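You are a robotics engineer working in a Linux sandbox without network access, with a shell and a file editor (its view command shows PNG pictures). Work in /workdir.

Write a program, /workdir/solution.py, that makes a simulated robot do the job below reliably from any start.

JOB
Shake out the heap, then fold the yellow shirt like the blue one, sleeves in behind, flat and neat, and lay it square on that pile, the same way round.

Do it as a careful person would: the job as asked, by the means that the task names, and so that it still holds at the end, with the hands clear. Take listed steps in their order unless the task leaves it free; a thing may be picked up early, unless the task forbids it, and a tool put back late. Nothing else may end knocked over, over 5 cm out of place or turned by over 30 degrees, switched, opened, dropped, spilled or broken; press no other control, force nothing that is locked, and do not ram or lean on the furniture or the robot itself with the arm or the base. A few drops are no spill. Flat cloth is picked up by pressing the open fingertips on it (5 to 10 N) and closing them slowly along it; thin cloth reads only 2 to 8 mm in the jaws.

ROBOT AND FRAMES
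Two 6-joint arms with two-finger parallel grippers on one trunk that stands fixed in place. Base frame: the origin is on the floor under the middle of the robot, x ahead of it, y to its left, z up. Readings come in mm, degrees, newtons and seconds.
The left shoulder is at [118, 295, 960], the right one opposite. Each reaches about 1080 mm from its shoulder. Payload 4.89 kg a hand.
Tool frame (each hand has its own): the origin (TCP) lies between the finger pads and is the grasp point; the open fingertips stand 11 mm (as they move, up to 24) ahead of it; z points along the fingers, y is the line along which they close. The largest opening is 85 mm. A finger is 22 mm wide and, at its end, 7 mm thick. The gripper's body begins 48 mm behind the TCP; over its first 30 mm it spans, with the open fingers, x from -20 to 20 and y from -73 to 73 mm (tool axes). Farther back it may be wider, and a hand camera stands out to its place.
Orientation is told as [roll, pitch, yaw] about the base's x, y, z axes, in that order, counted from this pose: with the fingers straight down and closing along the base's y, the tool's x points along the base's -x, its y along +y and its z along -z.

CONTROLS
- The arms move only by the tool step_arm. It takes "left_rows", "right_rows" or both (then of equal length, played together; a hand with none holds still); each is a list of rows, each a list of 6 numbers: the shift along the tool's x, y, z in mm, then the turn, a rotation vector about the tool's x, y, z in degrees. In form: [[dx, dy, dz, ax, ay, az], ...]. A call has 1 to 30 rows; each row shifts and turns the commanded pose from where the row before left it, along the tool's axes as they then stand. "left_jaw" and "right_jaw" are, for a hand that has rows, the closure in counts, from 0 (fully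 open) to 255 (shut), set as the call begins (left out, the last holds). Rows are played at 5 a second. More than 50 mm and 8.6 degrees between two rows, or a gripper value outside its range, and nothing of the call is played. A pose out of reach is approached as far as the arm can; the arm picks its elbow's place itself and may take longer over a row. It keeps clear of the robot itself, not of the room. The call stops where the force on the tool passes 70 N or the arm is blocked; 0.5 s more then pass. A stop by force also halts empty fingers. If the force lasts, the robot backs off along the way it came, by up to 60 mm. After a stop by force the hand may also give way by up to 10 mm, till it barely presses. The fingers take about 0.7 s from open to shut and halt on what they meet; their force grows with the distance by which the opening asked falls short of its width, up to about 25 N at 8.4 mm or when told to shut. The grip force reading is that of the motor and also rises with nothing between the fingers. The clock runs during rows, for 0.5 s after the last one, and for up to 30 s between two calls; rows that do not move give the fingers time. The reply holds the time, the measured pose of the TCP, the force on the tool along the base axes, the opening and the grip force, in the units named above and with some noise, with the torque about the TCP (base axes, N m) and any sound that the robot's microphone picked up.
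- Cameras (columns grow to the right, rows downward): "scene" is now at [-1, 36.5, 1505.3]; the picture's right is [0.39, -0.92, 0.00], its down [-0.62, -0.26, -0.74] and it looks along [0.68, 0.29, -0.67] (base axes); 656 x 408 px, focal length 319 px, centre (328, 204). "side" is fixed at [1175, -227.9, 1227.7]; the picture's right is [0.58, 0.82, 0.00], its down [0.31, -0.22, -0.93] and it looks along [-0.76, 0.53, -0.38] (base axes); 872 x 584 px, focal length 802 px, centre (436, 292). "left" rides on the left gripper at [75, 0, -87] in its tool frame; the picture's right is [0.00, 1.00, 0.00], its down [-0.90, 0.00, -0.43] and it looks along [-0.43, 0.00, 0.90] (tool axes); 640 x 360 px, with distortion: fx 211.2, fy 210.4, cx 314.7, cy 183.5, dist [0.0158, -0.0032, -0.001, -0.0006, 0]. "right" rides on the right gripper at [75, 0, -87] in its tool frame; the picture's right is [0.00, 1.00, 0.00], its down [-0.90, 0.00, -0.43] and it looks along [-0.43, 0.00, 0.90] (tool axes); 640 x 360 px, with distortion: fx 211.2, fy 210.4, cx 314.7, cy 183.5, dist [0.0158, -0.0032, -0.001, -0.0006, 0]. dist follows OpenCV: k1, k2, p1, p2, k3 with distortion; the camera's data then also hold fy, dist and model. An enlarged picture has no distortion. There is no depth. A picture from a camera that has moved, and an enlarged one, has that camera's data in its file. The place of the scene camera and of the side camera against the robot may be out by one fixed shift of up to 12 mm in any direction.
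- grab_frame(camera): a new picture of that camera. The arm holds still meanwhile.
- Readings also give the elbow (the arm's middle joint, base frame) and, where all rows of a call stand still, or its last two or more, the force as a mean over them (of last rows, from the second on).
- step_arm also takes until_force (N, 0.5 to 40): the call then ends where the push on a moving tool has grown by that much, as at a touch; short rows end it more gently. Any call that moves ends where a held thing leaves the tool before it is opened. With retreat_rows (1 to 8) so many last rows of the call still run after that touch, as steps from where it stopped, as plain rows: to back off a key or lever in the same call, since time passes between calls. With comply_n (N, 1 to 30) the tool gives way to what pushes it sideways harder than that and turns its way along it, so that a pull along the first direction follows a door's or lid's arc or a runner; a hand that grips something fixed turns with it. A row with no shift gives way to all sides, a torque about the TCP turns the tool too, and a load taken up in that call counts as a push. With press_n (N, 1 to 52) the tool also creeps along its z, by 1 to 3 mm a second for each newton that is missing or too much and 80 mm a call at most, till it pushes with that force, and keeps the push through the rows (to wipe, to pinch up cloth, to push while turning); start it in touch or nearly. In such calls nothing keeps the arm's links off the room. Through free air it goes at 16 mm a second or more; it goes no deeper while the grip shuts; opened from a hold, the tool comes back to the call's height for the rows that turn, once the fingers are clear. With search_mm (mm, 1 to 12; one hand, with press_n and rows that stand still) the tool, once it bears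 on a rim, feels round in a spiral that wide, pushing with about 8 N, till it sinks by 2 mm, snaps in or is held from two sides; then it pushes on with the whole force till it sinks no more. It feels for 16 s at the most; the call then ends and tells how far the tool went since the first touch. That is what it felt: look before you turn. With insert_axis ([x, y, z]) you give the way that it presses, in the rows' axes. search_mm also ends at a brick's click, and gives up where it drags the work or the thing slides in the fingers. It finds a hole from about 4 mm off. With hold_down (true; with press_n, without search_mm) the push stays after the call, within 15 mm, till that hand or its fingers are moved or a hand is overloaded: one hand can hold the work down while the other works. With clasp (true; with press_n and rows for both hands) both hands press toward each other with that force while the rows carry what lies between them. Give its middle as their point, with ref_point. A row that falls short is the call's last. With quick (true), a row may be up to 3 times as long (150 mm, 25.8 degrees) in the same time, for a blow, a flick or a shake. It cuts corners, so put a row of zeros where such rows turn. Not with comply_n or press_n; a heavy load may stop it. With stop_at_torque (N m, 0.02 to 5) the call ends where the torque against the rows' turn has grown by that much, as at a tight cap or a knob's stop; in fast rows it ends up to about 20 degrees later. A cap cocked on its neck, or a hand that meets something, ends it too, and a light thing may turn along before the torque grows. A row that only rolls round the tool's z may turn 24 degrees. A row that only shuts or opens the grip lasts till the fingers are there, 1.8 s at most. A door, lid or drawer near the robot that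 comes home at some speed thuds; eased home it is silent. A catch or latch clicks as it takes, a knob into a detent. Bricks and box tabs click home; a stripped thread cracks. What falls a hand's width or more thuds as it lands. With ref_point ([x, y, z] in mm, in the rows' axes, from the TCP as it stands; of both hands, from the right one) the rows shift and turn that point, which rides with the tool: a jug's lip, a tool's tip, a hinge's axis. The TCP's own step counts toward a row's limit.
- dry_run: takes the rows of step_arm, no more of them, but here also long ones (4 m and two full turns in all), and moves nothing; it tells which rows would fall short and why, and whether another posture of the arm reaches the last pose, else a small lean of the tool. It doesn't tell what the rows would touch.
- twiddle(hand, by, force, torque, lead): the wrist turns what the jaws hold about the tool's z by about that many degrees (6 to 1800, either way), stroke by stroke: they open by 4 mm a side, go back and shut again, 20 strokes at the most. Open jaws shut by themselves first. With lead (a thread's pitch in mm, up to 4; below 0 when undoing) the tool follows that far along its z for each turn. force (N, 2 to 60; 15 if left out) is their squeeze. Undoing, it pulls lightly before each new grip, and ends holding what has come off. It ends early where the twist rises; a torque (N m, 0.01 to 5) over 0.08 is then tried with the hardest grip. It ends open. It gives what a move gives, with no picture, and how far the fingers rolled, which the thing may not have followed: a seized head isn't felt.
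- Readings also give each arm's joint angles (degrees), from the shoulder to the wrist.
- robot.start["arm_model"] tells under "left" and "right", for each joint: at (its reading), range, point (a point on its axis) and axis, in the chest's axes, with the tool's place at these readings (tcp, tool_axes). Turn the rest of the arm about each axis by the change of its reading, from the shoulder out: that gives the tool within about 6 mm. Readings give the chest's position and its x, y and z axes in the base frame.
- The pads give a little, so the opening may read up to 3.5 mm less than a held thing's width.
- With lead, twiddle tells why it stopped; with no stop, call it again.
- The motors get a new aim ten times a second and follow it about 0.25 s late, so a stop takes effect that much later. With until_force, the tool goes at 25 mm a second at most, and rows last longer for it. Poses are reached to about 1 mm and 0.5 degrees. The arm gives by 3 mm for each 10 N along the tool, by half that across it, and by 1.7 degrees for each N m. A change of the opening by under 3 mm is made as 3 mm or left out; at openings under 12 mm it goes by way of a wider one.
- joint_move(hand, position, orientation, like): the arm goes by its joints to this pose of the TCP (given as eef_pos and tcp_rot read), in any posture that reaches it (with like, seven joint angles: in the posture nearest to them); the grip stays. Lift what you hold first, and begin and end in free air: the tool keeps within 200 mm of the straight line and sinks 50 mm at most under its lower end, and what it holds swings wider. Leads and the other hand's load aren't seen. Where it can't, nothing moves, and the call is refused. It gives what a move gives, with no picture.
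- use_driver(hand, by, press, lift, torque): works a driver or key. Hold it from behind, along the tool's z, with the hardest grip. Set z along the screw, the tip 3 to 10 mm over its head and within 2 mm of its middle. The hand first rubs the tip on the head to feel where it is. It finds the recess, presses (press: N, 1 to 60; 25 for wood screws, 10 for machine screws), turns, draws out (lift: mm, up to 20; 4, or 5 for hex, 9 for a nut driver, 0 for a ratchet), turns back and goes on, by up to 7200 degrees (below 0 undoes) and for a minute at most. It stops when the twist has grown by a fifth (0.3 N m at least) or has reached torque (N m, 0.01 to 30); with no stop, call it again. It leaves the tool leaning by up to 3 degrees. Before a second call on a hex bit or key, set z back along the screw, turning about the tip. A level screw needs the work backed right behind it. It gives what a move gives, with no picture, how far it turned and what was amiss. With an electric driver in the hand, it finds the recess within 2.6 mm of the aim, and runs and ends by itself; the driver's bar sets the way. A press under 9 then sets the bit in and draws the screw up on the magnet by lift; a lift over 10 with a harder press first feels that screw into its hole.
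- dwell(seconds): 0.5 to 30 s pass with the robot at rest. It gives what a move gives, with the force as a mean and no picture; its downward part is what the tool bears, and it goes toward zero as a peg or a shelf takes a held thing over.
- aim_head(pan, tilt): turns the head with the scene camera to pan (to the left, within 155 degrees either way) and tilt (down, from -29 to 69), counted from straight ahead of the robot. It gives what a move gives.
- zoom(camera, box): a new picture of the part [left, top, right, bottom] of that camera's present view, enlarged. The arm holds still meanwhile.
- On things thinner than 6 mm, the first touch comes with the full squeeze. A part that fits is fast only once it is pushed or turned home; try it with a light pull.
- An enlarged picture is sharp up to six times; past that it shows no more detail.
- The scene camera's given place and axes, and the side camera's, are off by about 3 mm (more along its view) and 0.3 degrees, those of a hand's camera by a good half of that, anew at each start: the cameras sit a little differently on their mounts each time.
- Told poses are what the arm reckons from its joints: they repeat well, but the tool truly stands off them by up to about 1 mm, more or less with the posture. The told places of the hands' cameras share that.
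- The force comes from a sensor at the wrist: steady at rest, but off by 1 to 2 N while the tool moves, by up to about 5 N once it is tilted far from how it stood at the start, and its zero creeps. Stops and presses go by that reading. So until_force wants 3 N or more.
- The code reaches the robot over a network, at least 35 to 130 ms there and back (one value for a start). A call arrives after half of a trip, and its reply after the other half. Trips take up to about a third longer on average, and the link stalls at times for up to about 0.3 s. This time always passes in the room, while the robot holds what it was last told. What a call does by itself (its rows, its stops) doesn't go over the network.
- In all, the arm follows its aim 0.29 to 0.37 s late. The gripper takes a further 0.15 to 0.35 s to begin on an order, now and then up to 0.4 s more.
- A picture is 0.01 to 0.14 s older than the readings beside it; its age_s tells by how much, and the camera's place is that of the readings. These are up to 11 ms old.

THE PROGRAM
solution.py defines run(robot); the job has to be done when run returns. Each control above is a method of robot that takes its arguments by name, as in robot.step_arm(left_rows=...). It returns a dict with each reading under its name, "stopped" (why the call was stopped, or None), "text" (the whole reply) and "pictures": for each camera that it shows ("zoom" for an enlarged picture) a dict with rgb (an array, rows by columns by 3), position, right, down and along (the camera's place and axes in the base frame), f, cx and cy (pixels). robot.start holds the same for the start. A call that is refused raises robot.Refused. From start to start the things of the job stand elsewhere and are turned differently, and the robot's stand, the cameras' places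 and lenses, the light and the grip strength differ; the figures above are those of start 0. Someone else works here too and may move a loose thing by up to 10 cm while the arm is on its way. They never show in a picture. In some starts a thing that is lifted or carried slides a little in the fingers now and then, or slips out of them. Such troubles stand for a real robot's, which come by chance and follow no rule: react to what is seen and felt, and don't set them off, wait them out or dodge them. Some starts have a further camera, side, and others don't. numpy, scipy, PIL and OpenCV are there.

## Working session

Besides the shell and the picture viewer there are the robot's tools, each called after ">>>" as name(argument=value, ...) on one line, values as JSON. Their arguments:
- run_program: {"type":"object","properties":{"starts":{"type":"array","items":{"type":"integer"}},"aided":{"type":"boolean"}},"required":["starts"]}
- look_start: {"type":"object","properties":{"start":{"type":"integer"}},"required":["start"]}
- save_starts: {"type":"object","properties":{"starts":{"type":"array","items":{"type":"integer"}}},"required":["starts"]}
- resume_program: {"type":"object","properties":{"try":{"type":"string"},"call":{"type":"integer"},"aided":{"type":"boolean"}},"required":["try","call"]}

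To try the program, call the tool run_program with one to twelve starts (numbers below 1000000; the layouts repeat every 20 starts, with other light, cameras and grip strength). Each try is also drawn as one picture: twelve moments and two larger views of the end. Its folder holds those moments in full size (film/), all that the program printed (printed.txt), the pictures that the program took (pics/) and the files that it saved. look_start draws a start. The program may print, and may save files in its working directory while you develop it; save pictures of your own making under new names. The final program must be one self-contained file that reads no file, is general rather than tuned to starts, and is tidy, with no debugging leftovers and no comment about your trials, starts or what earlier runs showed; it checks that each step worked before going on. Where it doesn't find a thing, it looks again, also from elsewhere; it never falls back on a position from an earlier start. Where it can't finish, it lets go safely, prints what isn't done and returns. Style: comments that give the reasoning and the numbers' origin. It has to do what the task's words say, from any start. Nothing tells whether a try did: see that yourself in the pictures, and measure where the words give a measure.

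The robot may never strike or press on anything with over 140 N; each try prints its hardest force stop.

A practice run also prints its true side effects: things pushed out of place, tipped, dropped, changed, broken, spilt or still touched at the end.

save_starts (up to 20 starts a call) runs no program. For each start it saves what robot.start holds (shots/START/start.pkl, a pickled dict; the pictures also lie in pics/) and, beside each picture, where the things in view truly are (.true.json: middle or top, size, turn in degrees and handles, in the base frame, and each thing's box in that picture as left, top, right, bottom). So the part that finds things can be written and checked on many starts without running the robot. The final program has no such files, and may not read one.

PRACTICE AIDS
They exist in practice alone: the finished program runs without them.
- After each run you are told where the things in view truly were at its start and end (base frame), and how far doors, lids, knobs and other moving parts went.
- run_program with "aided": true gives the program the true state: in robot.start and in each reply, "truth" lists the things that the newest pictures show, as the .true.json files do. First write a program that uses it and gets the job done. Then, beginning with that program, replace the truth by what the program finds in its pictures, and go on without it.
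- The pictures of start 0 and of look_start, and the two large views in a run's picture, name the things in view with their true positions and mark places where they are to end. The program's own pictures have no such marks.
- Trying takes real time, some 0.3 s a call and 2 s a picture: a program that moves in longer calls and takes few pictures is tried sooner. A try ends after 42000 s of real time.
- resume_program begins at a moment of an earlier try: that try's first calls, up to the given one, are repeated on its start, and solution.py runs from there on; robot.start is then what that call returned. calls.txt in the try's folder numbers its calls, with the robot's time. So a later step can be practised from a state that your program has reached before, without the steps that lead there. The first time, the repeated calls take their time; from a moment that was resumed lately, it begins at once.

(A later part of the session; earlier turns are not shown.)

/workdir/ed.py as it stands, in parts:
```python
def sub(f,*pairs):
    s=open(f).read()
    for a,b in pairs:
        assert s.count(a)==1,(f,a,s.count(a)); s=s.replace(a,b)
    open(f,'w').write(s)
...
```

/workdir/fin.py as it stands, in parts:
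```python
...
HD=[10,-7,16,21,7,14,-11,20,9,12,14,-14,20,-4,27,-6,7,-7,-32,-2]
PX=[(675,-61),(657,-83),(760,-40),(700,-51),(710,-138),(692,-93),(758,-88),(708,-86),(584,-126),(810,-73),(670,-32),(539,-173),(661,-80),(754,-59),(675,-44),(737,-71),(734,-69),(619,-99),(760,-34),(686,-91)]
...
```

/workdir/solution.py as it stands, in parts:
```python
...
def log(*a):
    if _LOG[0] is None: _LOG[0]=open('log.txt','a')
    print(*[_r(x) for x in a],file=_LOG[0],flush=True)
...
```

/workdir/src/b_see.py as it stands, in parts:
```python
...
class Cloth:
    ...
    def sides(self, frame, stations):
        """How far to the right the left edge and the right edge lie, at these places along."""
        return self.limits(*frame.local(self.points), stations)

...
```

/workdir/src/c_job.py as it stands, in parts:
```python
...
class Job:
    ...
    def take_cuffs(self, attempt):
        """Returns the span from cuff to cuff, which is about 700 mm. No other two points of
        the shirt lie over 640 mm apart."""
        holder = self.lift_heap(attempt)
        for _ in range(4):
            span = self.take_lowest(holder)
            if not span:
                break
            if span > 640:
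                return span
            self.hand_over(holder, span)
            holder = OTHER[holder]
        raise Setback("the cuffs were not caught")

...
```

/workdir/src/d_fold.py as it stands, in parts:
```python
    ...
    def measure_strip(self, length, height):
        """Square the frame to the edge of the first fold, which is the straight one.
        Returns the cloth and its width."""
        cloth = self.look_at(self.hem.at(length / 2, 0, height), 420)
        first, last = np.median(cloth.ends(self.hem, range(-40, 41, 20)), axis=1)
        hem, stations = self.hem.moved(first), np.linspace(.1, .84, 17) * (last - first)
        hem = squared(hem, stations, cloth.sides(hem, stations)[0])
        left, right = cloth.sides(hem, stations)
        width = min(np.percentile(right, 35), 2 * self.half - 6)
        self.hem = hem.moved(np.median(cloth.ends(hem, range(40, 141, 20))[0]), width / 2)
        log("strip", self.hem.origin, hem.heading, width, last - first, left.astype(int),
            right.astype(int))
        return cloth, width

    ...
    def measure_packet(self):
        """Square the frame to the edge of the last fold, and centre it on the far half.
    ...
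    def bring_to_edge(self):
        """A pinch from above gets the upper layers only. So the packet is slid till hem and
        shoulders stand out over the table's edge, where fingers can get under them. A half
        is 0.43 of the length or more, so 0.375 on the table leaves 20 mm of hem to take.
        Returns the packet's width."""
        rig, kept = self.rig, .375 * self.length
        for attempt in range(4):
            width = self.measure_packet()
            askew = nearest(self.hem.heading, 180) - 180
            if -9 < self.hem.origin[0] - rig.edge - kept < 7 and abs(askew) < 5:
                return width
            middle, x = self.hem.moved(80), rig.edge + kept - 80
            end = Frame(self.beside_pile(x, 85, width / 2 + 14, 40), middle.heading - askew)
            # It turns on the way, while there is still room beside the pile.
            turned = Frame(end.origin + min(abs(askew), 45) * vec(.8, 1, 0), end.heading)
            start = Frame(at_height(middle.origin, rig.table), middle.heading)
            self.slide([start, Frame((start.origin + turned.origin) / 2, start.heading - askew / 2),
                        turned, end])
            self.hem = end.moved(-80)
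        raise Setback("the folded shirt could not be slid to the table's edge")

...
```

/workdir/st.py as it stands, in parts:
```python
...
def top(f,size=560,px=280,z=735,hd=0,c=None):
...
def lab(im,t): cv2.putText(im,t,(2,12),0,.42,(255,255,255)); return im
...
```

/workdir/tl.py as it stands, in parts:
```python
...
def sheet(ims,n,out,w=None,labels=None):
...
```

```bash
cd /workdir; cat runs/022_start214/log.txt | cut -c1-260; ls runs/022_start214/pics | grep png; python3 - <<'EOF'
import cv2,glob,numpy as np
fs=sorted(glob.glob('runs/022_start214/pics/*.png'))
ims=[cv2.resize(cv2.imread(f),(480,290)) for f in fs]
for im,f in zip(ims,fs): cv2.putText(im,f.split('/')[-1],(5,18),0,.6,(0,255,255),1)
while len(ims)%3: ims.append(ims[0]*0)
cv2.imwrite('v/a.png',np.vstack([np.hstack(ims[i:i+3]) for i in range(0,len(ims),3)]))
EOF
```

```text
VAR {}
#1 turn_head aim_  {'pan': 18.0, 'tilt': 38.0} t=91.6 real=8 
#2 turn_head grab  {'camera': 'scene'} t=None real=9 
#3 put_down>let_down>go step 4 {'quick': True, 'left_jaw': 0, 'right_jaw': 0} t=94.2 real=30 | l [492, 721, 1104] [0, 0, 0] F[0.4, -0.3, -0.5] w85.1 | r [489, -231, 1104] [0, 0, 30] F[-0.1, -0.3, -0.6] w85.1 
#4 put_down grab  {'camera': 'left'} t=None real=31 
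#5 put_down grab  {'camera': 'right'} t=None real=32 
PLUCK right
#6 put_down>pluck>pluck step 16 {'quick': True} t=98.3 real=61 | l [554, 139, 1152] [0, -72, -22] F[-1.3, 1.4, 0.1] w85.1 | r [728, 102, 1338] [0, -50, 40] F[0.6, -1.3, 0.9] w85.1 
#7 put_down>pluck>pluck step 5 {} t=100.0 real=71 | l [701, 78, 1190] [0, -72, -22] F[-1.7, 1.4, -0.2] w85.1 
#8 put_down>pluck>pluck>grip grab  {'camera': 'scene'} t=None real=72 
#9 put_down>pluck>pluck>grip grab  {'camera': 'left'} t=None real=73 
#10 put_down>pluck>pluck>grip>grip step 6 {'left_jaw': 255} t=104.4 real=109 | l [702, 79, 1190] [-1, -72, -22] F[-2.0, 1.7, 0.1] w4.2 
#11 put_down>pluck>pluck step 30 {'until_force': 30} t=114.2 real=205 | r [703, 81, 1560] [-1, -81, 41] F[0.4, -1.0, 3.2] w85.1 
#12 put_down>pluck>pluck step 4 {'until_force': 30} t=116.1 real=226 | r [700, 79, 1589] [0, -85, 40] F[0.4, -0.2, 2.9] w85.1 
#13 put_down>pluck grab  {'camera': 'scene'} t=None real=227 
#14 put_down>pluck grab  {'camera': 'right'} t=None real=229 
#15 put_down>let_down>grip step 3 {'right_jaw': 0} t=117.5 real=242 | r [700, 78, 1589] [0, -85, 40] F[0.2, 0.2, 2.2] w85.1 
#16 put_down>let_down step 3 {} t=119.8 real=263 | l [701, 79, 1205] [-1, -72, -22] F[-1.8, 1.4, -1.2] w4.2 | r [654, -19, 1624] [0, -85, 40] F[0.9, -0.4, 3.5] w85.1 
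#17 put_down>let_down>go step 5 {'quick': True} t=121.7 real=281 | l [657, 303, 1230] [0, -30, -11] F[-0.7, 0.2, -0.9] w4.2 | r [489, -230, 1103] [0, 0, 30] F[-0.1, 0.1, 0.9] w85.1 
#18 put_down>let_down step 7 {'quick': True} t=123.8 real=303 | l [672, 300, 823] [0, 0, -11] F[-0.4, -0.3, -0.1] w4.2 
#19 put_down>let_down>flick_off>grip step 3 {'left_jaw': 0} t=126.0 real=321 | l [672, 300, 823] [0, 0, -11] F[-0.2, 0.2, 0.0] w85.1 
#20 put_down>let_down>flick_off step 5 {'quick': True} t=127.7 real=323 | l [670, 300, 933] [0, 0, -11] F[-0.5, -0.4, -0.1] w85.1 
#21 put_down>let_down>go step 4 {'quick': True, 'left_jaw': 0, 'right_jaw': 0} t=129.4 real=324 | l [488, 720, 1102] [0, 0, 0] F[0.0, -0.6, -0.4] w85.1 | r [489, -230, 1104] [0, 0, 30] F[-0.1, -0.5, -0.5] w85.1 
#22 put_down grab  {'camera': 'left'} t=None real=324 
#23 put_down grab  {'camera': 'right'} t=None real=325 
#24  grab  {'camera': 'scene'} t=None real=325 
070_left.png
072_scene.png
074_left.png
075_right.png
079_scene.png
080_left.png
085_scene.png
086_right.png
095_left.png
096_right.png
097_scene.png
```

View /workdir/v/a.png

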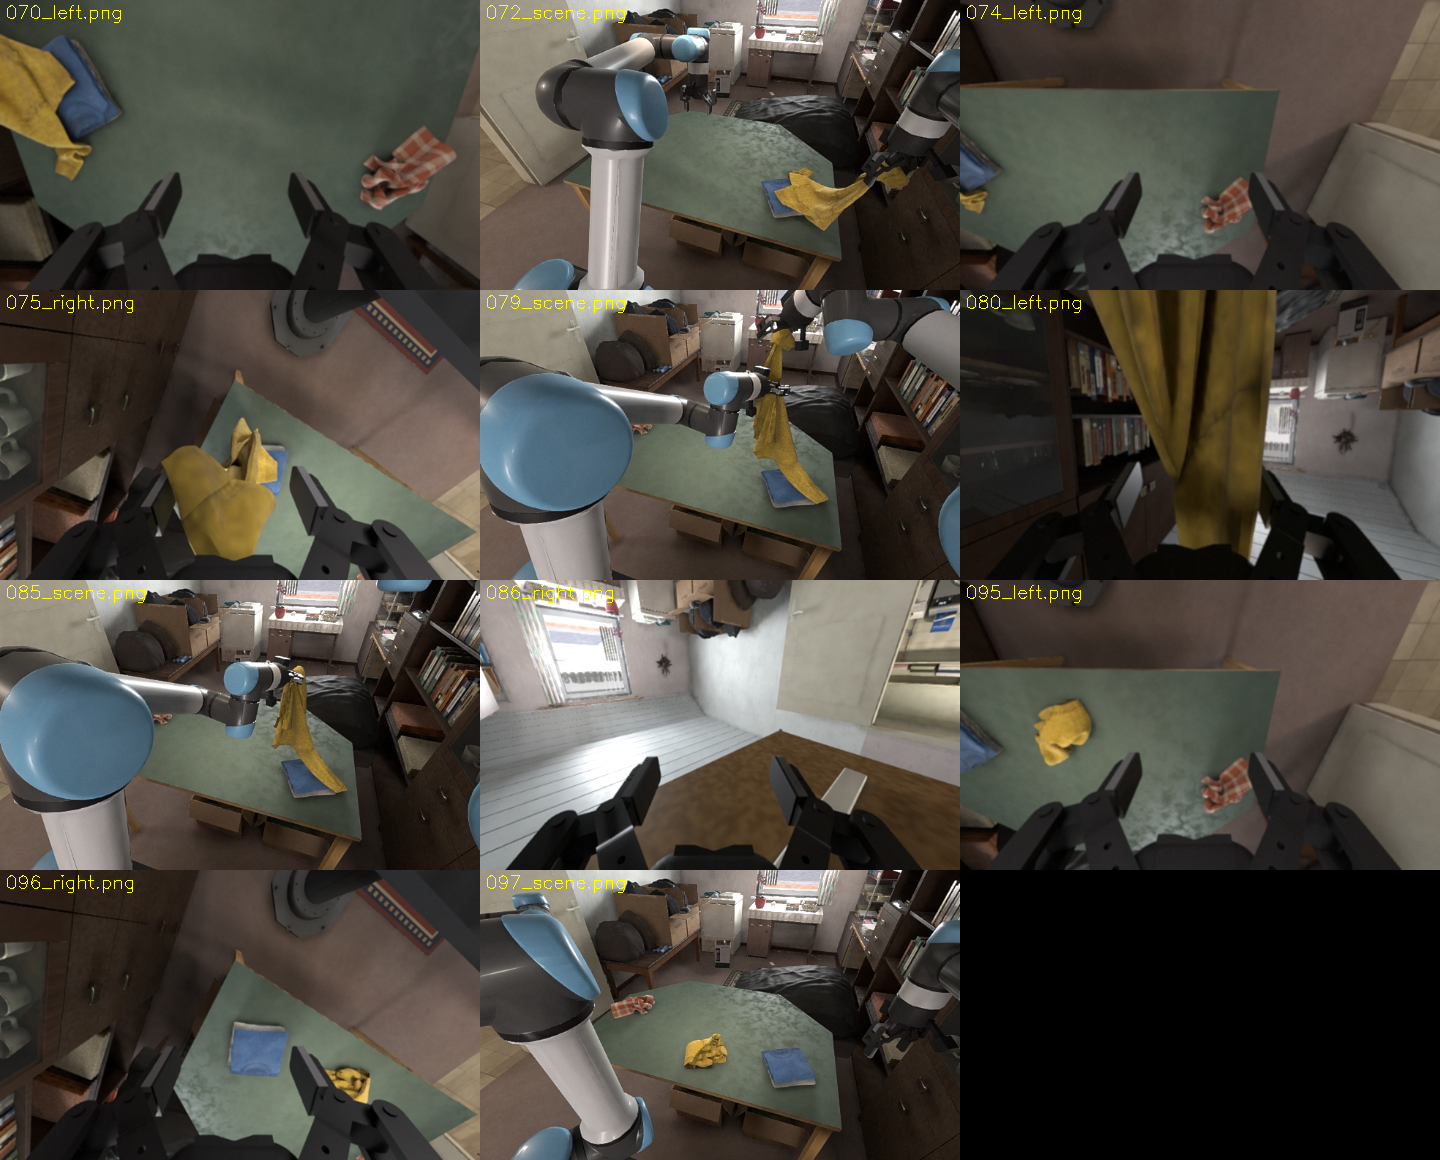

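```bash
cd /workdir; export OMP_NUM_THREADS=1; ./mk.sh 17500 src/a_core.py src/b_see.py src/c_job.py src/d_fold.py; (timeout 500 python3 reach.py seed=5 | grep -v " ok "; timeout 500 python3 reach.py seed=6,up=-1 | grep -v " ok ") 2>&1 | cut -c1-250; ./final.sh; cp -r src exp/src_023; wc solution.py; grep -n "log(\|_tb\|DEV\|print(" solution.py; awk 'length>100' solution.py; python3 -m pyflakes solution.py; python3 - <<'EOF'
import ast,re
s=open('/workdir/solution.py').read(); t=ast.parse(s)
for f in ast.walk(t):
    if isinstance(f,ast.FunctionDef):
        st={n.id for n in ast.walk(f) if isinstance(n,ast.Name) and isinstance(n.ctx,ast.Store)}|{a.arg for a in f.args.args}
        ld={n.id for n in ast.walk(f) if isinstance(n,ast.Name) and isinstance(n.ctx,ast.Load)}
        u=st-ld-{'_','self','cls'}
        if u: print(f.name,u)
        if len(re.findall(r'\b'+f.name+r'\b',s))<2: print('unused',f.name)
EOF
nproc; free -g | head -2
```

```text
 1616 10248 81808 solution.py
513:    tint = np.log(rgb[..., 1:] + .01) - np.log(rgb[..., :1] + .01)
548:        light = np.log(view.colours(grid).sum(2) + .03)
610:    def take_in_print(self):
622:        shade = cv2.morphologyEx(np.log(self.rgb[..., 0] + .02), cv2.MORPH_BLACKHAT, disc(15))
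650:    motif, stations = cloth.take_in_print(), range(-54, 55, 9)
1606:            print("The yellow shirt lies folded on the pile.")
1609:            print(f"Setback: {setback}.")
1616:    print("Not done: the yellow shirt does not lie neatly folded on the pile.")
measure_strip {'left'}
bring_to_edge {'attempt'}
1
               total        used        free      shared  buff/cache   available
Mem:               3           0           3           0           0           3
python3.13: No module named pyflakes
```

```bash
cd /workdir; export OMP_NUM_THREADS=1; cat > /tmp/e3.py <<'EOF'
from ed import *
sub('src/d_fold.py',("""        left, right = cloth.sides(hem, stations)
        width = min(np.percentile(right, 35), 2 * self.half - 6)
""","""        width = min(np.percentile(cloth.sides(hem, stations)[1], 35), 2 * self.half - 6)
"""),("""        log("strip", self.hem.origin, hem.heading, width, last - first, left.astype(int),
            right.astype(int))
""","""        log("strip", self.hem.origin, hem.heading, width, last - first,
            cloth.sides(hem, stations).astype(int))
"""),("""        for attempt in range(4):
            width = self.measure_packet()""","""        for _ in range(4):
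            width = self.measure_packet()"""))
EOF
python3 /tmp/e3.py; ./mk.sh 17500 src/a_core.py src/b_see.py src/c_job.py src/d_fold.py; timeout 300 python3 reach.py seed=7 0 5 11 14 | cut -c1-200; ./final.sh; rm -r exp/src_023; cp -r src exp/src_023; python3 -c "import solution; print('ok')"; tail -45 solution.py
```

```text
0 ok 193.2 cpu 1.5
5 ok 193.8 cpu 1.6
11 ok 192.8 cpu 1.5
14 ok 193.2 cpu 1.5
ok

    def fold_and_stack(self):
        self.half = self.rig.pile.width / 2 + 4  # the round of a side fold takes up 4 mm
        for slant in (10, 18, 14):
            self.lay_face_up(slant)
            line = self.find_fold_line()
            if line:
                break
        else:
            raise Setback("the shoulder did not come to lie clear")
        self.fold_first_side(*line)
        self.fold_second_side()
        self.fold_in_half(*self.tuck_in())
        self.lay_on_pile()
        self.pat_flat()
        self.inspect()

    def attempt(self, number):
        if not self.rig.pile:
            self.survey()
        self.follow_pile()
        span = self.take_cuffs(number)
        self.shake_out(span)
        self.follow_pile()
        self.lay_by_cuffs(span)
        self.fold_and_stack()


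def run(robot):
    """Whatever goes wrong, the shirt is a heap again at worst, so the job begins afresh."""
    job = Job(robot)
    for number in range(7):
        try:
            job.attempt(number)
            print("The yellow shirt lies folded on the pile.")
            return
        except (Setback, robot.Refused) as setback:
            print(f"Setback: {setback}.")
        try:
            job.put_down()
        except (Setback, robot.Refused):
            job.rig.grip(both(WIDE))
        if job.rig.reading["clock"] > 720:  # an attempt takes four minutes
            break
    print("Not done: the yellow shirt does not lie neatly folded on the pile.")
```

>>> run_program(starts=[1000,1003,1004,1006,1007,1008,1009,1010,1012,1014,1015,1018])

```text
start 1000: the program ran to its end; ended at 237 s after 131 calls; force stops 0; side effects: none; picture: runs/023_start1000/film.png
truly, at the start (base frame, mm): yellow shirt middle [749.0, 329.0, 753.0], its own corners (two of the hem, then the upper outer ends) [[662.0, 290.0, 732.0], [660.0, 359.0, 733.0], [748.0, 403.0, 743.0], [812.0, 296.0, 735.0]], the middle of its top edge [771.0, 384.0, 732.0], 20% lying open; folded blue shirt middle [675.0, -61.0, 768.0], turned -80.0 degrees; folded white shirt middle [668.0, -57.0, 743.0], turned -82.0 degrees
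truly, at the end (base frame, mm): yellow shirt middle [672.0, -62.0, 795.0], its own corners (two of the hem, then the upper outer ends) [[623.0, -14.0, 798.0], [618.0, 4.0, 792.0], [739.0, -58.0, 794.0], [739.0, -16.0, 784.0]], the middle of its top edge [780.0, -55.0, 780.0], 22% lying open; folded blue shirt middle [675.0, -61.0, 768.0], turned -80.0 degrees; china cabinet right door middle [401.0, -608.0, 1127.0], turned to 0.0 degrees (shut 0.0, open 100.0); folded white shirt middle [668.0, -57.0, 743.0], turned -82.0 degrees
truly, parts that move: china cabinet right door turns from 0 (shut) to 100 (open) degrees: 0 at the start, 0 to 0 on the way, 0 at the end
The yellow shirt lies folded on the pile.

start 1003: the program ran to its end; ended at 251 s after 140 calls; force stops 0; side effects: none; picture: runs/023_start1003/film.png
truly, at the start (base frame, mm): yellow shirt middle [756.0, 348.0, 754.0], its own corners (two of the hem, then the upper outer ends) [[769.0, 444.0, 735.0], [844.0, 262.0, 733.0], [781.0, 305.0, 738.0], [701.0, 342.0, 733.0]], the middle of its top edge [822.0, 372.0, 731.0], 20% lying open; folded blue shirt middle [700.0, -50.0, 768.0], turned -69.0 degrees; folded white shirt middle [694.0, -46.0, 743.0], turned -72.0 degrees
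truly, at the end (base frame, mm): yellow shirt middle [690.0, -51.0, 796.0], its own corners (two of the hem, then the upper outer ends) [[653.0, -4.0, 797.0], [651.0, -28.0, 791.0], [766.0, -38.0, 786.0], [742.0, -1.0, 790.0]], the middle of its top edge [797.0, -12.0, 776.0], 22% lying open; china cabinet right door middle [401.0, -608.0, 1127.0], turned to 0.0 degrees (shut 0.0, open 100.0); folded blue shirt middle [700.0, -50.0, 768.0], turned -69.0 degrees; folded white shirt middle [694.0, -46.0, 743.0], turned -72.0 degrees
truly, parts that move: china cabinet right door turns from 0 (shut) to 100 (open) degrees: 0 at the start, 0 to 0 on the way, 0 at the end
The yellow shirt lies folded on the pile.

start 1004: the program ran to its end; ended at 240 s after 140 calls; force stops 0; side effects: none; picture: runs/023_start1004/film.png
truly, at the start (base frame, mm): yellow shirt middle [756.0, 297.0, 754.0], its own corners (two of the hem, then the upper outer ends) [[769.0, 394.0, 735.0], [844.0, 212.0, 733.0], [781.0, 255.0, 738.0], [701.0, 292.0, 733.0]], the middle of its top edge [822.0, 321.0, 731.0], 20% lying open; folded blue shirt middle [710.0, -138.0, 768.0], turned -83.0 degrees; folded white shirt middle [703.0, -138.0, 743.0], turned -86.0 degrees
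truly, at the end (base frame, mm): yellow shirt middle [699.0, -138.0, 795.0], its own corners (two of the hem, then the upper outer ends) [[657.0, -158.0, 789.0], [661.0, -83.0, 791.0], [778.0, -147.0, 786.0], [769.0, -91.0, 795.0]], the middle of its top edge [807.0, -140.0, 780.0], 22% lying open; folded blue shirt middle [710.0, -138.0, 768.0], turned -83.0 degrees; folded white shirt middle [703.0, -138.0, 743.0], turned -86.0 degrees
truly, parts that move: china cabinet right door turns from 0 (shut) to 100 (open) degrees: 0 at the start, 0 to 0 on the way, 0 at the end
The yellow shirt lies folded on the pile.

start 1006: the program ran to its end; ended at 354 s after 190 calls; force stops 0; side effects: none; picture: runs/023_start1006/film.png
truly, at the start (base frame, mm): yellow shirt middle [706.0, 347.0, 754.0], its own corners (two of the hem, then the upper outer ends) [[719.0, 444.0, 735.0], [794.0, 262.0, 733.0], [731.0, 305.0, 738.0], [651.0, 342.0, 733.0]], the middle of its top edge [772.0, 371.0, 731.0], 20% lying open; folded blue shirt middle [758.0, -88.0, 768.0], turned -101.0 degrees; folded white shirt middle [752.0, -91.0, 743.0], turned -104.0 degrees
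truly, at the end (base frame, mm): yellow shirt middle [729.0, -96.0, 795.0], its own corners (two of the hem, then the upper outer ends) [[708.0, -42.0, 797.0], [698.0, -39.0, 801.0], [792.0, -111.0, 790.0], [803.0, -63.0, 790.0]], the middle of its top edge [831.0, -97.0, 793.0], 22% lying open; china cabinet right door middle [351.0, -608.0, 1127.0], turned to 0.0 degrees (shut 0.0, open 100.0); folded blue shirt middle [752.0, -93.0, 768.0], turned -92.0 degrees
truly, parts that move: china cabinet right door turns from 0 (shut) to 100 (open) degrees: 0 at the start, 0 to 0 on the way, 0 at the end
Setback: the hem did not come to lie straight.
The yellow shirt lies folded on the pile.

start 1007: the program ran to its end; ended at 256 s after 146 calls; force stops 0; side effects: none; picture: runs/023_start1007/film.png
truly, at the start (base frame, mm): yellow shirt middle [756.0, 298.0, 754.0], its own corners (two of the hem, then the upper outer ends) [[769.0, 394.0, 735.0], [844.0, 212.0, 733.0], [781.0, 255.0, 738.0], [701.0, 292.0, 733.0]], the middle of its top edge [822.0, 322.0, 731.0], 20% lying open; folded blue shirt middle [708.0, -86.0, 768.0], turned -70.0 degrees; folded white shirt middle [702.0, -81.0, 743.0], turned -73.0 degrees
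truly, at the end (base frame, mm): yellow shirt middle [700.0, -84.0, 795.0], its own corners (two of the hem, then the upper outer ends) [[646.0, -43.0, 801.0], [637.0, -17.0, 789.0], [773.0, -71.0, 786.0], [756.0, -28.0, 787.0]], the middle of its top edge [807.0, -48.0, 778.0], 23% lying open; folded blue shirt middle [709.0, -86.0, 768.0], turned -70.0 degrees; folded white shirt middle [702.0, -81.0, 743.0], turned -73.0 degrees
truly, parts that move: china cabinet right door turns from 0 (shut) to 100 (open) degrees: 0 at the start, 0 to 0 on the way, 0 at the end
The yellow shirt lies folded on the pile.

start 1008: the program ran to its end; ended at 227 s after 130 calls; force stops 0; side effects: none; picture: runs/023_start1008/film.png
truly, at the start (base frame, mm): yellow shirt middle [644.0, 292.0, 754.0], its own corners (two of the hem, then the upper outer ends) [[631.0, 196.0, 735.0], [556.0, 378.0, 733.0], [620.0, 335.0, 738.0], [699.0, 298.0, 733.0]], the middle of its top edge [578.0, 268.0, 731.0], 20% lying open; folded blue shirt middle [584.0, -126.0, 768.0], turned -81.0 degrees; folded white shirt middle [577.0, -123.0, 743.0], turned -83.0 degrees
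truly, at the end (base frame, mm): yellow shirt middle [568.0, -124.0, 796.0], its own corners (two of the hem, then the upper outer ends) [[523.0, -63.0, 801.0], [520.0, -63.0, 789.0], [640.0, -138.0, 786.0], [643.0, -88.0, 787.0]], the middle of its top edge [677.0, -119.0, 784.0], 21% lying open; folded blue shirt middle [584.0, -126.0, 768.0], turned -81.0 degrees; folded white shirt middle [577.0, -123.0, 743.0], turned -83.0 degrees
The yellow shirt lies folded on the pile.

start 1009: the program ran to its end; ended at 245 s after 134 calls; force stops 0; side effects: none; picture: runs/023_start1009/film.png
truly, at the start (base frame, mm): yellow shirt middle [751.0, 361.0, 753.0], its own corners (two of the hem, then the upper outer ends) [[838.0, 400.0, 732.0], [841.0, 331.0, 733.0], [752.0, 287.0, 743.0], [688.0, 394.0, 735.0]], the middle of its top edge [729.0, 306.0, 732.0], 20% lying open; folded blue shirt middle [813.0, -74.0, 768.0], turned -77.0 degrees; folded white shirt middle [806.0, -68.0, 743.0], turned -80.0 degrees
truly, at the end (base frame, mm): yellow shirt middle [812.0, -67.0, 794.0], its own corners (two of the hem, then the upper outer ends) [[758.0, -42.0, 791.0], [741.0, 0.0, 785.0], [888.0, -68.0, 787.0], [869.0, 7.0, 797.0]], the middle of its top edge [870.0, -66.0, 802.0], 22% lying open; china cabinet right door middle [401.0, -608.0, 1127.0], turned to 0.0 degrees (shut 0.0, open 100.0)
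truly, parts that move: china cabinet right door turns from 0 (shut) to 100 (open) degrees: 0 at the start, 0 to 0 on the way, 0 at the end
The yellow shirt lies folded on the pile.

start 1010: the program ran to its end; ended at 231 s after 130 calls; force stops 0; side effects: none; picture: runs/023_start1010/film.png
truly, at the start (base frame, mm): yellow shirt middle [706.0, 347.0, 754.0], its own corners (two of the hem, then the upper outer ends) [[719.0, 444.0, 735.0], [794.0, 262.0, 733.0], [731.0, 305.0, 738.0], [651.0, 342.0, 733.0]], the middle of its top edge [772.0, 371.0, 731.0], 20% lying open; folded blue shirt middle [670.0, -32.0, 768.0], turned -76.0 degrees; folded white shirt middle [664.0, -25.0, 743.0], turned -78.0 degrees
truly, at the end (base frame, mm): yellow shirt middle [643.0, -36.0, 795.0], its own corners (two of the hem, then the upper outer ends) [[598.0, 18.0, 796.0], [592.0, 28.0, 791.0], [713.0, -33.0, 786.0], [701.0, 15.0, 791.0]], the middle of its top edge [746.0, -14.0, 785.0], 22% lying open; china cabinet right door middle [351.0, -608.0, 1127.0], turned to 0.0 degrees (shut 0.0, open 100.0); folded blue shirt middle [670.0, -32.0, 768.0], turned -76.0 degrees; folded white shirt middle [664.0, -25.0, 743.0], turned -78.0 degrees
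truly, parts that move: china cabinet right door turns from 0 (shut) to 100 (open) degrees: 0 at the start, 0 to 0 on the way, 0 at the end
The yellow shirt lies folded on the pile.

start 1012: the program ran to its end; ended at 330 s after 179 calls; force stops 0; side effects: none; picture: runs/023_start1012/film.png
truly, at the start (base frame, mm): yellow shirt middle [651.0, 311.0, 753.0], its own corners (two of the hem, then the upper outer ends) [[738.0, 350.0, 732.0], [741.0, 281.0, 733.0], [652.0, 237.0, 743.0], [588.0, 344.0, 735.0]], the middle of its top edge [629.0, 256.0, 732.0], 20% lying open; folded blue shirt middle [661.0, -80.0, 768.0], turned -70.0 degrees; folded white shirt middle [655.0, -75.0, 743.0], turned -73.0 degrees
truly, at the end (base frame, mm): yellow shirt middle [645.0, -93.0, 794.0], its own corners (two of the hem, then the upper outer ends) [[602.0, -60.0, 799.0], [587.0, -38.0, 794.0], [712.0, -81.0, 786.0], [683.0, -21.0, 788.0]], the middle of its top edge [738.0, -50.0, 789.0], 23% lying open; folded blue shirt middle [657.0, -83.0, 768.0], turned -65.0 degrees; folded white shirt middle [655.0, -75.0, 743.0], turned -73.0 degrees
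Setback: the hem did not come to lie straight.
The yellow shirt lies folded on the pile.

start 1014: the program ran to its end; ended at 731 s after 417 calls; force stops 0; side effects: none; picture: runs/023_start1014/film.png
truly, at the start (base frame, mm): yellow shirt middle [694.0, 342.0, 754.0], its own corners (two of the hem, then the upper outer ends) [[681.0, 246.0, 735.0], [606.0, 428.0, 733.0], [670.0, 385.0, 738.0], [749.0, 348.0, 733.0]], the middle of its top edge [628.0, 318.0, 731.0], 20% lying open; folded blue shirt middle [675.0, -44.0, 768.0], turned -63.0 degrees; folded white shirt middle [670.0, -42.0, 743.0], turned -66.0 degrees
truly, at the end (base frame, mm): yellow shirt middle [663.0, -48.0, 794.0], its own corners (two of the hem, then the upper outer ends) [[620.0, -23.0, 792.0], [614.0, -6.0, 793.0], [732.0, -27.0, 787.0], [715.0, 31.0, 790.0]], the middle of its top edge [772.0, -9.0, 778.0], 24% lying open; china cabinet right door middle [351.0, -608.0, 1127.0], turned to 0.0 degrees (shut 0.0, open 100.0); folded blue shirt middle [675.0, -44.0, 768.0], turned -63.0 degrees; folded white shirt middle [670.0, -42.0, 743.0], turned -66.0 degrees
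truly, parts that move: china cabinet right door turns from 0 (shut) to 100 (open) degrees: 0 at the start, 0 to 0 on the way, 0 at the end
Setback: the shirt's front lies off the middle.
Setback: the shirt's front lies off the middle.
The yellow shirt lies folded on the pile.

start 1015: the program ran to its end; ended at 254 s after 140 calls; force stops 0; side effects: none; picture: runs/023_start1015/film.png
truly, at the start (base frame, mm): yellow shirt middle [701.0, 361.0, 753.0], its own corners (two of the hem, then the upper outer ends) [[788.0, 400.0, 732.0], [791.0, 331.0, 733.0], [702.0, 287.0, 743.0], [638.0, 394.0, 735.0]], the middle of its top edge [679.0, 306.0, 732.0], 20% lying open; folded blue shirt middle [737.0, -71.0, 768.0], turned -96.0 degrees; folded white shirt middle [732.0, -75.0, 743.0], turned -99.0 degrees
truly, at the end (base frame, mm): yellow shirt middle [710.0, -73.0, 796.0], its own corners (two of the hem, then the upper outer ends) [[715.0, -7.0, 793.0], [681.0, -5.0, 789.0], [768.0, -100.0, 786.0], [779.0, -49.0, 787.0]], the middle of its top edge [812.0, -90.0, 786.0], 22% lying open; china cabinet right door middle [351.0, -608.0, 1127.0], turned to 0.0 degrees (shut 0.0, open 100.0); folded blue shirt middle [737.0, -71.0, 768.0], turned -96.0 degrees
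truly, parts that move: china cabinet right door turns from 0 (shut) to 100 (open) degrees: 0 at the start, 0 to 0 on the way, 0 at the end
The yellow shirt lies folded on the pile.

start 1018: the program ran to its end; ended at 255 s after 152 calls; force stops 0; side effects: none; picture: runs/023_start1018/film.png
truly, at the start (base frame, mm): yellow shirt middle [706.0, 348.0, 754.0], its own corners (two of the hem, then the upper outer ends) [[719.0, 444.0, 735.0], [794.0, 262.0, 733.0], [731.0, 305.0, 738.0], [651.0, 342.0, 733.0]], the middle of its top edge [772.0, 372.0, 731.0], 20% lying open; folded blue shirt middle [760.0, -34.0, 768.0], turned -122.0 degrees; folded white shirt middle [751.0, -37.0, 743.0], turned -125.0 degrees
truly, at the end (base frame, mm): yellow shirt middle [756.0, -27.0, 794.0], its own corners (two of the hem, then the upper outer ends) [[745.0, 14.0, 799.0], [762.0, 23.0, 794.0], [800.0, -85.0, 786.0], [854.0, -19.0, 791.0]], the middle of its top edge [837.0, -99.0, 783.0], 24% lying open; china cabinet right door middle [351.0, -608.0, 1127.0], turned to 0.0 degrees (shut 0.0, open 100.0)
truly, parts that move: china cabinet right door turns from 0 (shut) to 100 (open) degrees: 0 at the start, 0 to 0 on the way, 0 at the end
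The yellow shirt lies folded on the pile.
```

```bash
cd /workdir; cat fin.py; cat ends.py; ls runs/023_start1000 runs/023_start1000/film; ls runs/023_start1000/pics | grep png | tr '\n' ' '
```

```text
"""final views: fin.py RUN starts..  (top view in the pile's frame + head close-up)"""
from st import *
HD=[10,-7,16,21,7,14,-11,20,9,12,14,-14,20,-4,27,-6,7,-7,-32,-2]
PX=[(675,-61),(657,-83),(760,-40),(700,-51),(710,-138),(692,-93),(758,-88),(708,-86),(584,-126),(810,-73),(670,-32),(539,-173),(661,-80),(754,-59),(675,-44),(737,-71),(734,-69),(619,-99),(760,-34),(686,-91)]
if __name__=='__main__':
    ims=[]
    for k in sys.argv[2:]:
        S=shots(f'runs/{sys.argv[1]}_start{k}'); i=int(k)%20
        f=[f for w,f in S if 'inspect' in w and 'zoom' not in f]; z=[f for w,f in S if 'inspect' in w and 'zoom' in f]
        a=top(f[-1],300,320,790,HD[i],PX[i]) if f else np.zeros((320,320,3),np.uint8); r=int(92*320/300); cv2.rectangle(a,(160-r,160-r),(160+r,160+r),(255,255,255),1)
        ims+=[lab(a,k),crop(z[-1],320) if z else a*0]
    sheet(ims,6,'v/a.png')
"""ends.py RUN starts: measures from the log's final lines + truth; end views from film.png"""
from fin import *
ims=[]
for k in sys.argv[2:]:
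    im=cv2.imread(f'runs/{sys.argv[1]}_start{k}/film.png')[600:]
    for part in(im[:,:640],im[:,640:]):
        h=cv2.cvtColor(part,cv2.COLOR_BGR2HSV); m=cv2.morphologyEx(((h[...,0]>14)&(h[...,0]<33)&(h[...,1]>110)&(h[...,2]>90)).astype(np.uint8),cv2.MORPH_OPEN,np.ones((7,7)))
        n,l,st,c=cv2.connectedComponentsWithStats(m)
        if n<2: ims.append(np.zeros((300,300,3),np.uint8)); continue
        i=1+st[1:,4].argmax(); r=int(max(st[i,2:4])*1.4); ims.append(lab(cv2.resize(cv2.getRectSubPix(part,(r,r),tuple(c[i])),(300,300),interpolation=cv2.INTER_CUBIC),k))
sheet(ims,6,'v/a.png')
runs/023_start1000:
calls.txt
film
film.png
pics
printed.txt
solution.py

runs/023_start1000/film:
00_0s.png
01_8s.png
02_22s.png
03_34s.png
04_53s.png
05_73s.png
06_96s.png
07_119s.png
08_141s.png
09_172s.png
10_207s.png
11_237s.png
000_left.png 000_right.png 000_scene.png 000_side.png 003_scene.png 005_left.png 008_scene.png 010_scene.png 020_right.png 021_zoom.png 026_right.png 027_zoom.png 028_zoom.png 031_scene.png 033_left.png 040_zoom.png 041_left.png 049_zoom.png 050_right.png 057_zoom.png 058_zoom.png 064_left.png 065_zoom.png 072_zoom.png 080_left.png 081_zoom.png 095_left.png 096_zoom.png 106_left.png 107_zoom.png 113_right.png 119_left.png 120_zoom.png 128_left.png 129_zoom.png 132_right.png 133_zoom.png 143_zoom.png 144_zoom.png 158_right.png 
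```

```bash
cd /workdir; export OMP_NUM_THREADS=1; cat > last.py <<'EOF'
"""last.py RUN starts: last right-hand picture, rectified into the pile's frame (collar up), with the pile's outline"""
from fin import *
import glob
ims=[]
for k in sys.argv[2:]:
    f=sorted(glob.glob(f'runs/{sys.argv[1]}_start{k}/pics/*_right.png'))[-1]; i=int(k)%20
    a=top(f,300,380,790,HD[i],PX[i]); r=int(92*380/300); cv2.rectangle(a,(190-r,190-r),(190+r,190+r),(255,255,255),1); ims.append(lab(a,k))
sheet(ims,4,'v/a.png')
EOF
python3 last.py 023 1000 1003 1004 1006 1007 1008 1009 1010 1012 1014 1015 1018
```

```text
(no output)
```

View /workdir/v/a.png

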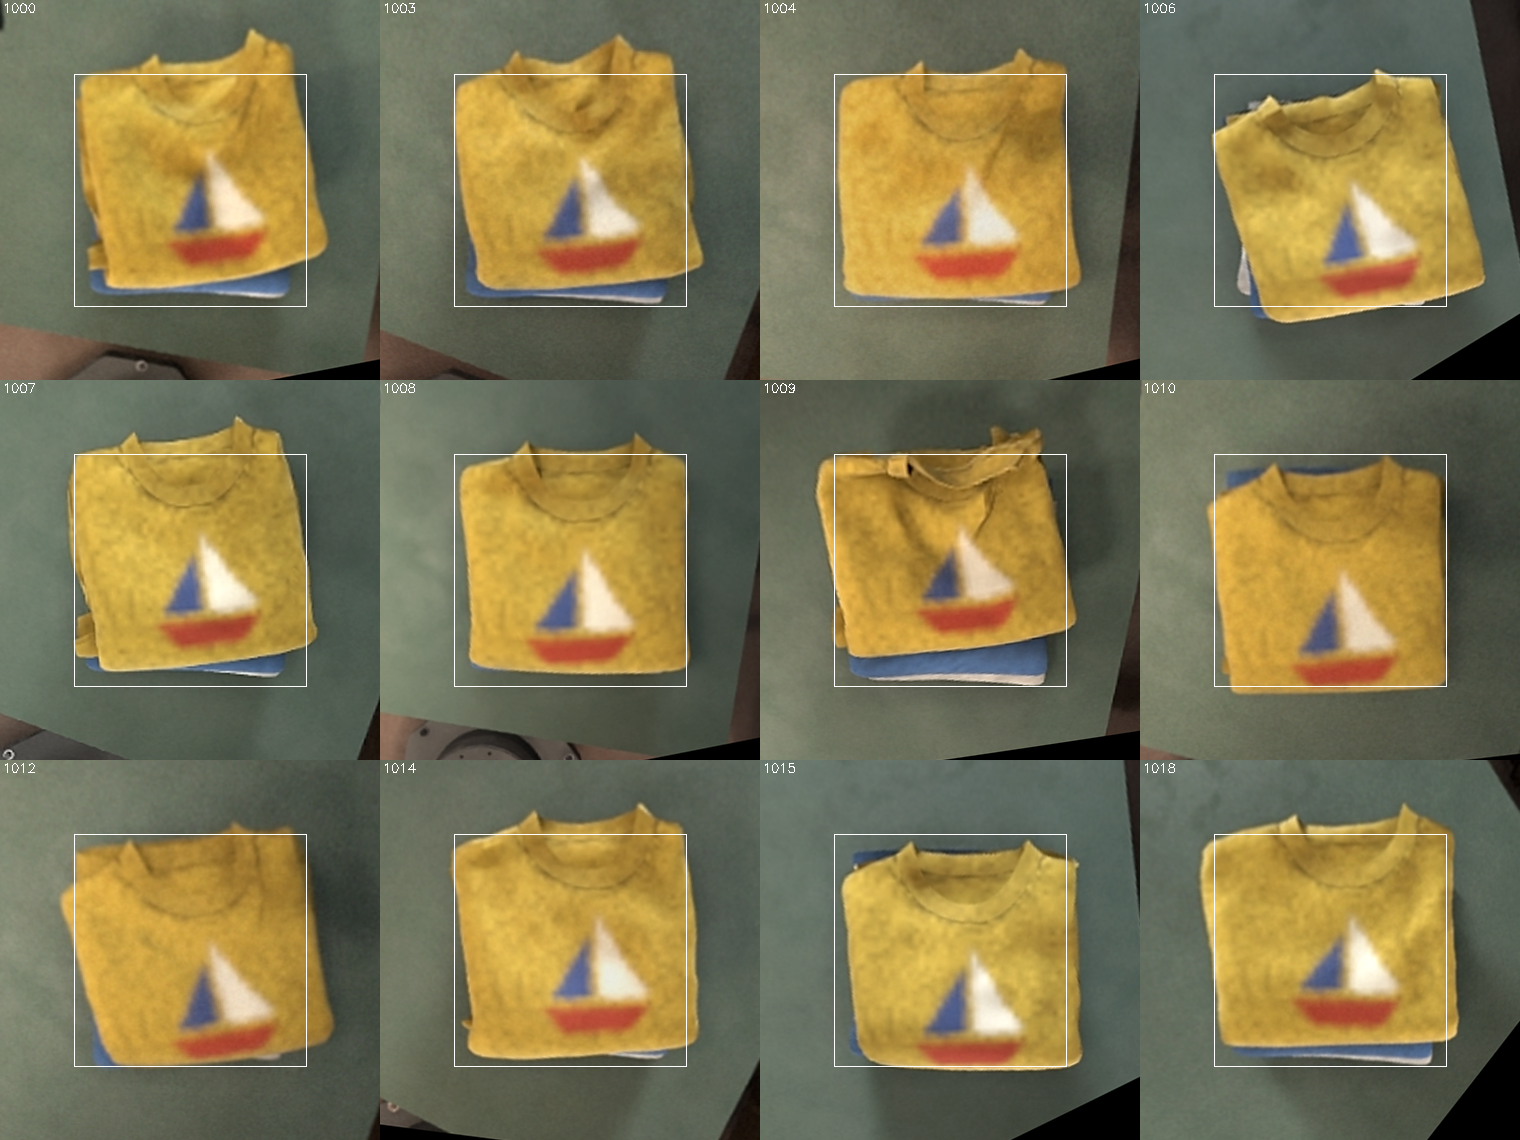

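```bash
cd /workdir; export OMP_NUM_THREADS=1; cat > pics.py <<'EOF'
"""pics.py RUN start first last [cols] : sheet of the program's pictures"""
import cv2,glob,numpy as np,sys
ims=[]
for spec in sys.argv[2:]:
    k,a,b=spec.split(':')
    for f in sorted(glob.glob(f'runs/{sys.argv[1]}_start{k}/pics/*.png')):
        if int(a)<=int(f.split('/')[-1][:3])<=int(b):
            im=cv2.imread(f); s=min(400/im.shape[1],250/im.shape[0]); im=cv2.resize(im,None,fx=s,fy=s,interpolation=cv2.INTER_AREA); o=np.zeros((250,400,3),np.uint8); o[:im.shape[0],:im.shape[1]]=im
            cv2.putText(o,k+' '+f.split('/')[-1][:-4],(5,16),0,.5,(0,255,255),1); ims.append(o)
while len(ims)%4: ims.append(ims[0]*0)
cv2.imwrite('v/a.png',np.vstack([np.hstack(ims[i:i+4]) for i in range(0,len(ims),4)]))
EOF
for k in 1006 1012; do ls runs/023_start$k/pics | grep png | tr '\n' ' '; echo; done; python3 pics.py 023 1006:55:100 1012:55:92
```

```text
000_left.png 000_right.png 000_scene.png 000_side.png 003_scene.png 005_left.png 008_scene.png 010_scene.png 020_right.png 021_zoom.png 026_right.png 027_zoom.png 028_zoom.png 031_scene.png 033_left.png 040_zoom.png 041_left.png 049_zoom.png 050_right.png 057_zoom.png 060_zoom.png 061_zoom.png 067_left.png 068_zoom.png 075_zoom.png 083_left.png 084_zoom.png 086_left.png 087_right.png 088_left.png 089_right.png 090_zoom.png 093_scene.png 095_left.png 101_zoom.png 102_left.png 110_zoom.png 111_right.png 117_zoom.png 118_zoom.png 124_left.png 125_zoom.png 131_zoom.png 137_left.png 138_zoom.png 144_zoom.png 151_left.png 152_zoom.png 163_left.png 164_zoom.png 174_left.png 175_zoom.png 180_right.png 186_left.png 187_zoom.png 195_left.png 196_zoom.png 198_right.png 199_zoom.png 209_zoom.png 210_zoom.png 224_right.png 
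000_left.png 000_right.png 000_scene.png 000_side.png 003_scene.png 005_left.png 007_scene.png 009_scene.png 019_right.png 020_zoom.png 025_right.png 026_zoom.png 027_zoom.png 030_scene.png 032_left.png 039_zoom.png 040_left.png 049_zoom.png 050_right.png 057_zoom.png 060_zoom.png 061_zoom.png 067_left.png 068_zoom.png 071_left.png 072_right.png 089_left.png 090_right.png 091_zoom.png 093_scene.png 095_left.png 101_zoom.png 102_left.png 109_zoom.png 110_right.png 117_zoom.png 118_zoom.png 124_left.png 125_zoom.png 131_zoom.png 138_left.png 139_zoom.png 151_left.png 152_zoom.png 161_left.png 162_zoom.png 168_right.png 173_left.png 174_zoom.png 182_left.png 183_zoom.png 185_right.png 186_zoom.png 197_zoom.png 198_zoom.png 211_right.png 
```

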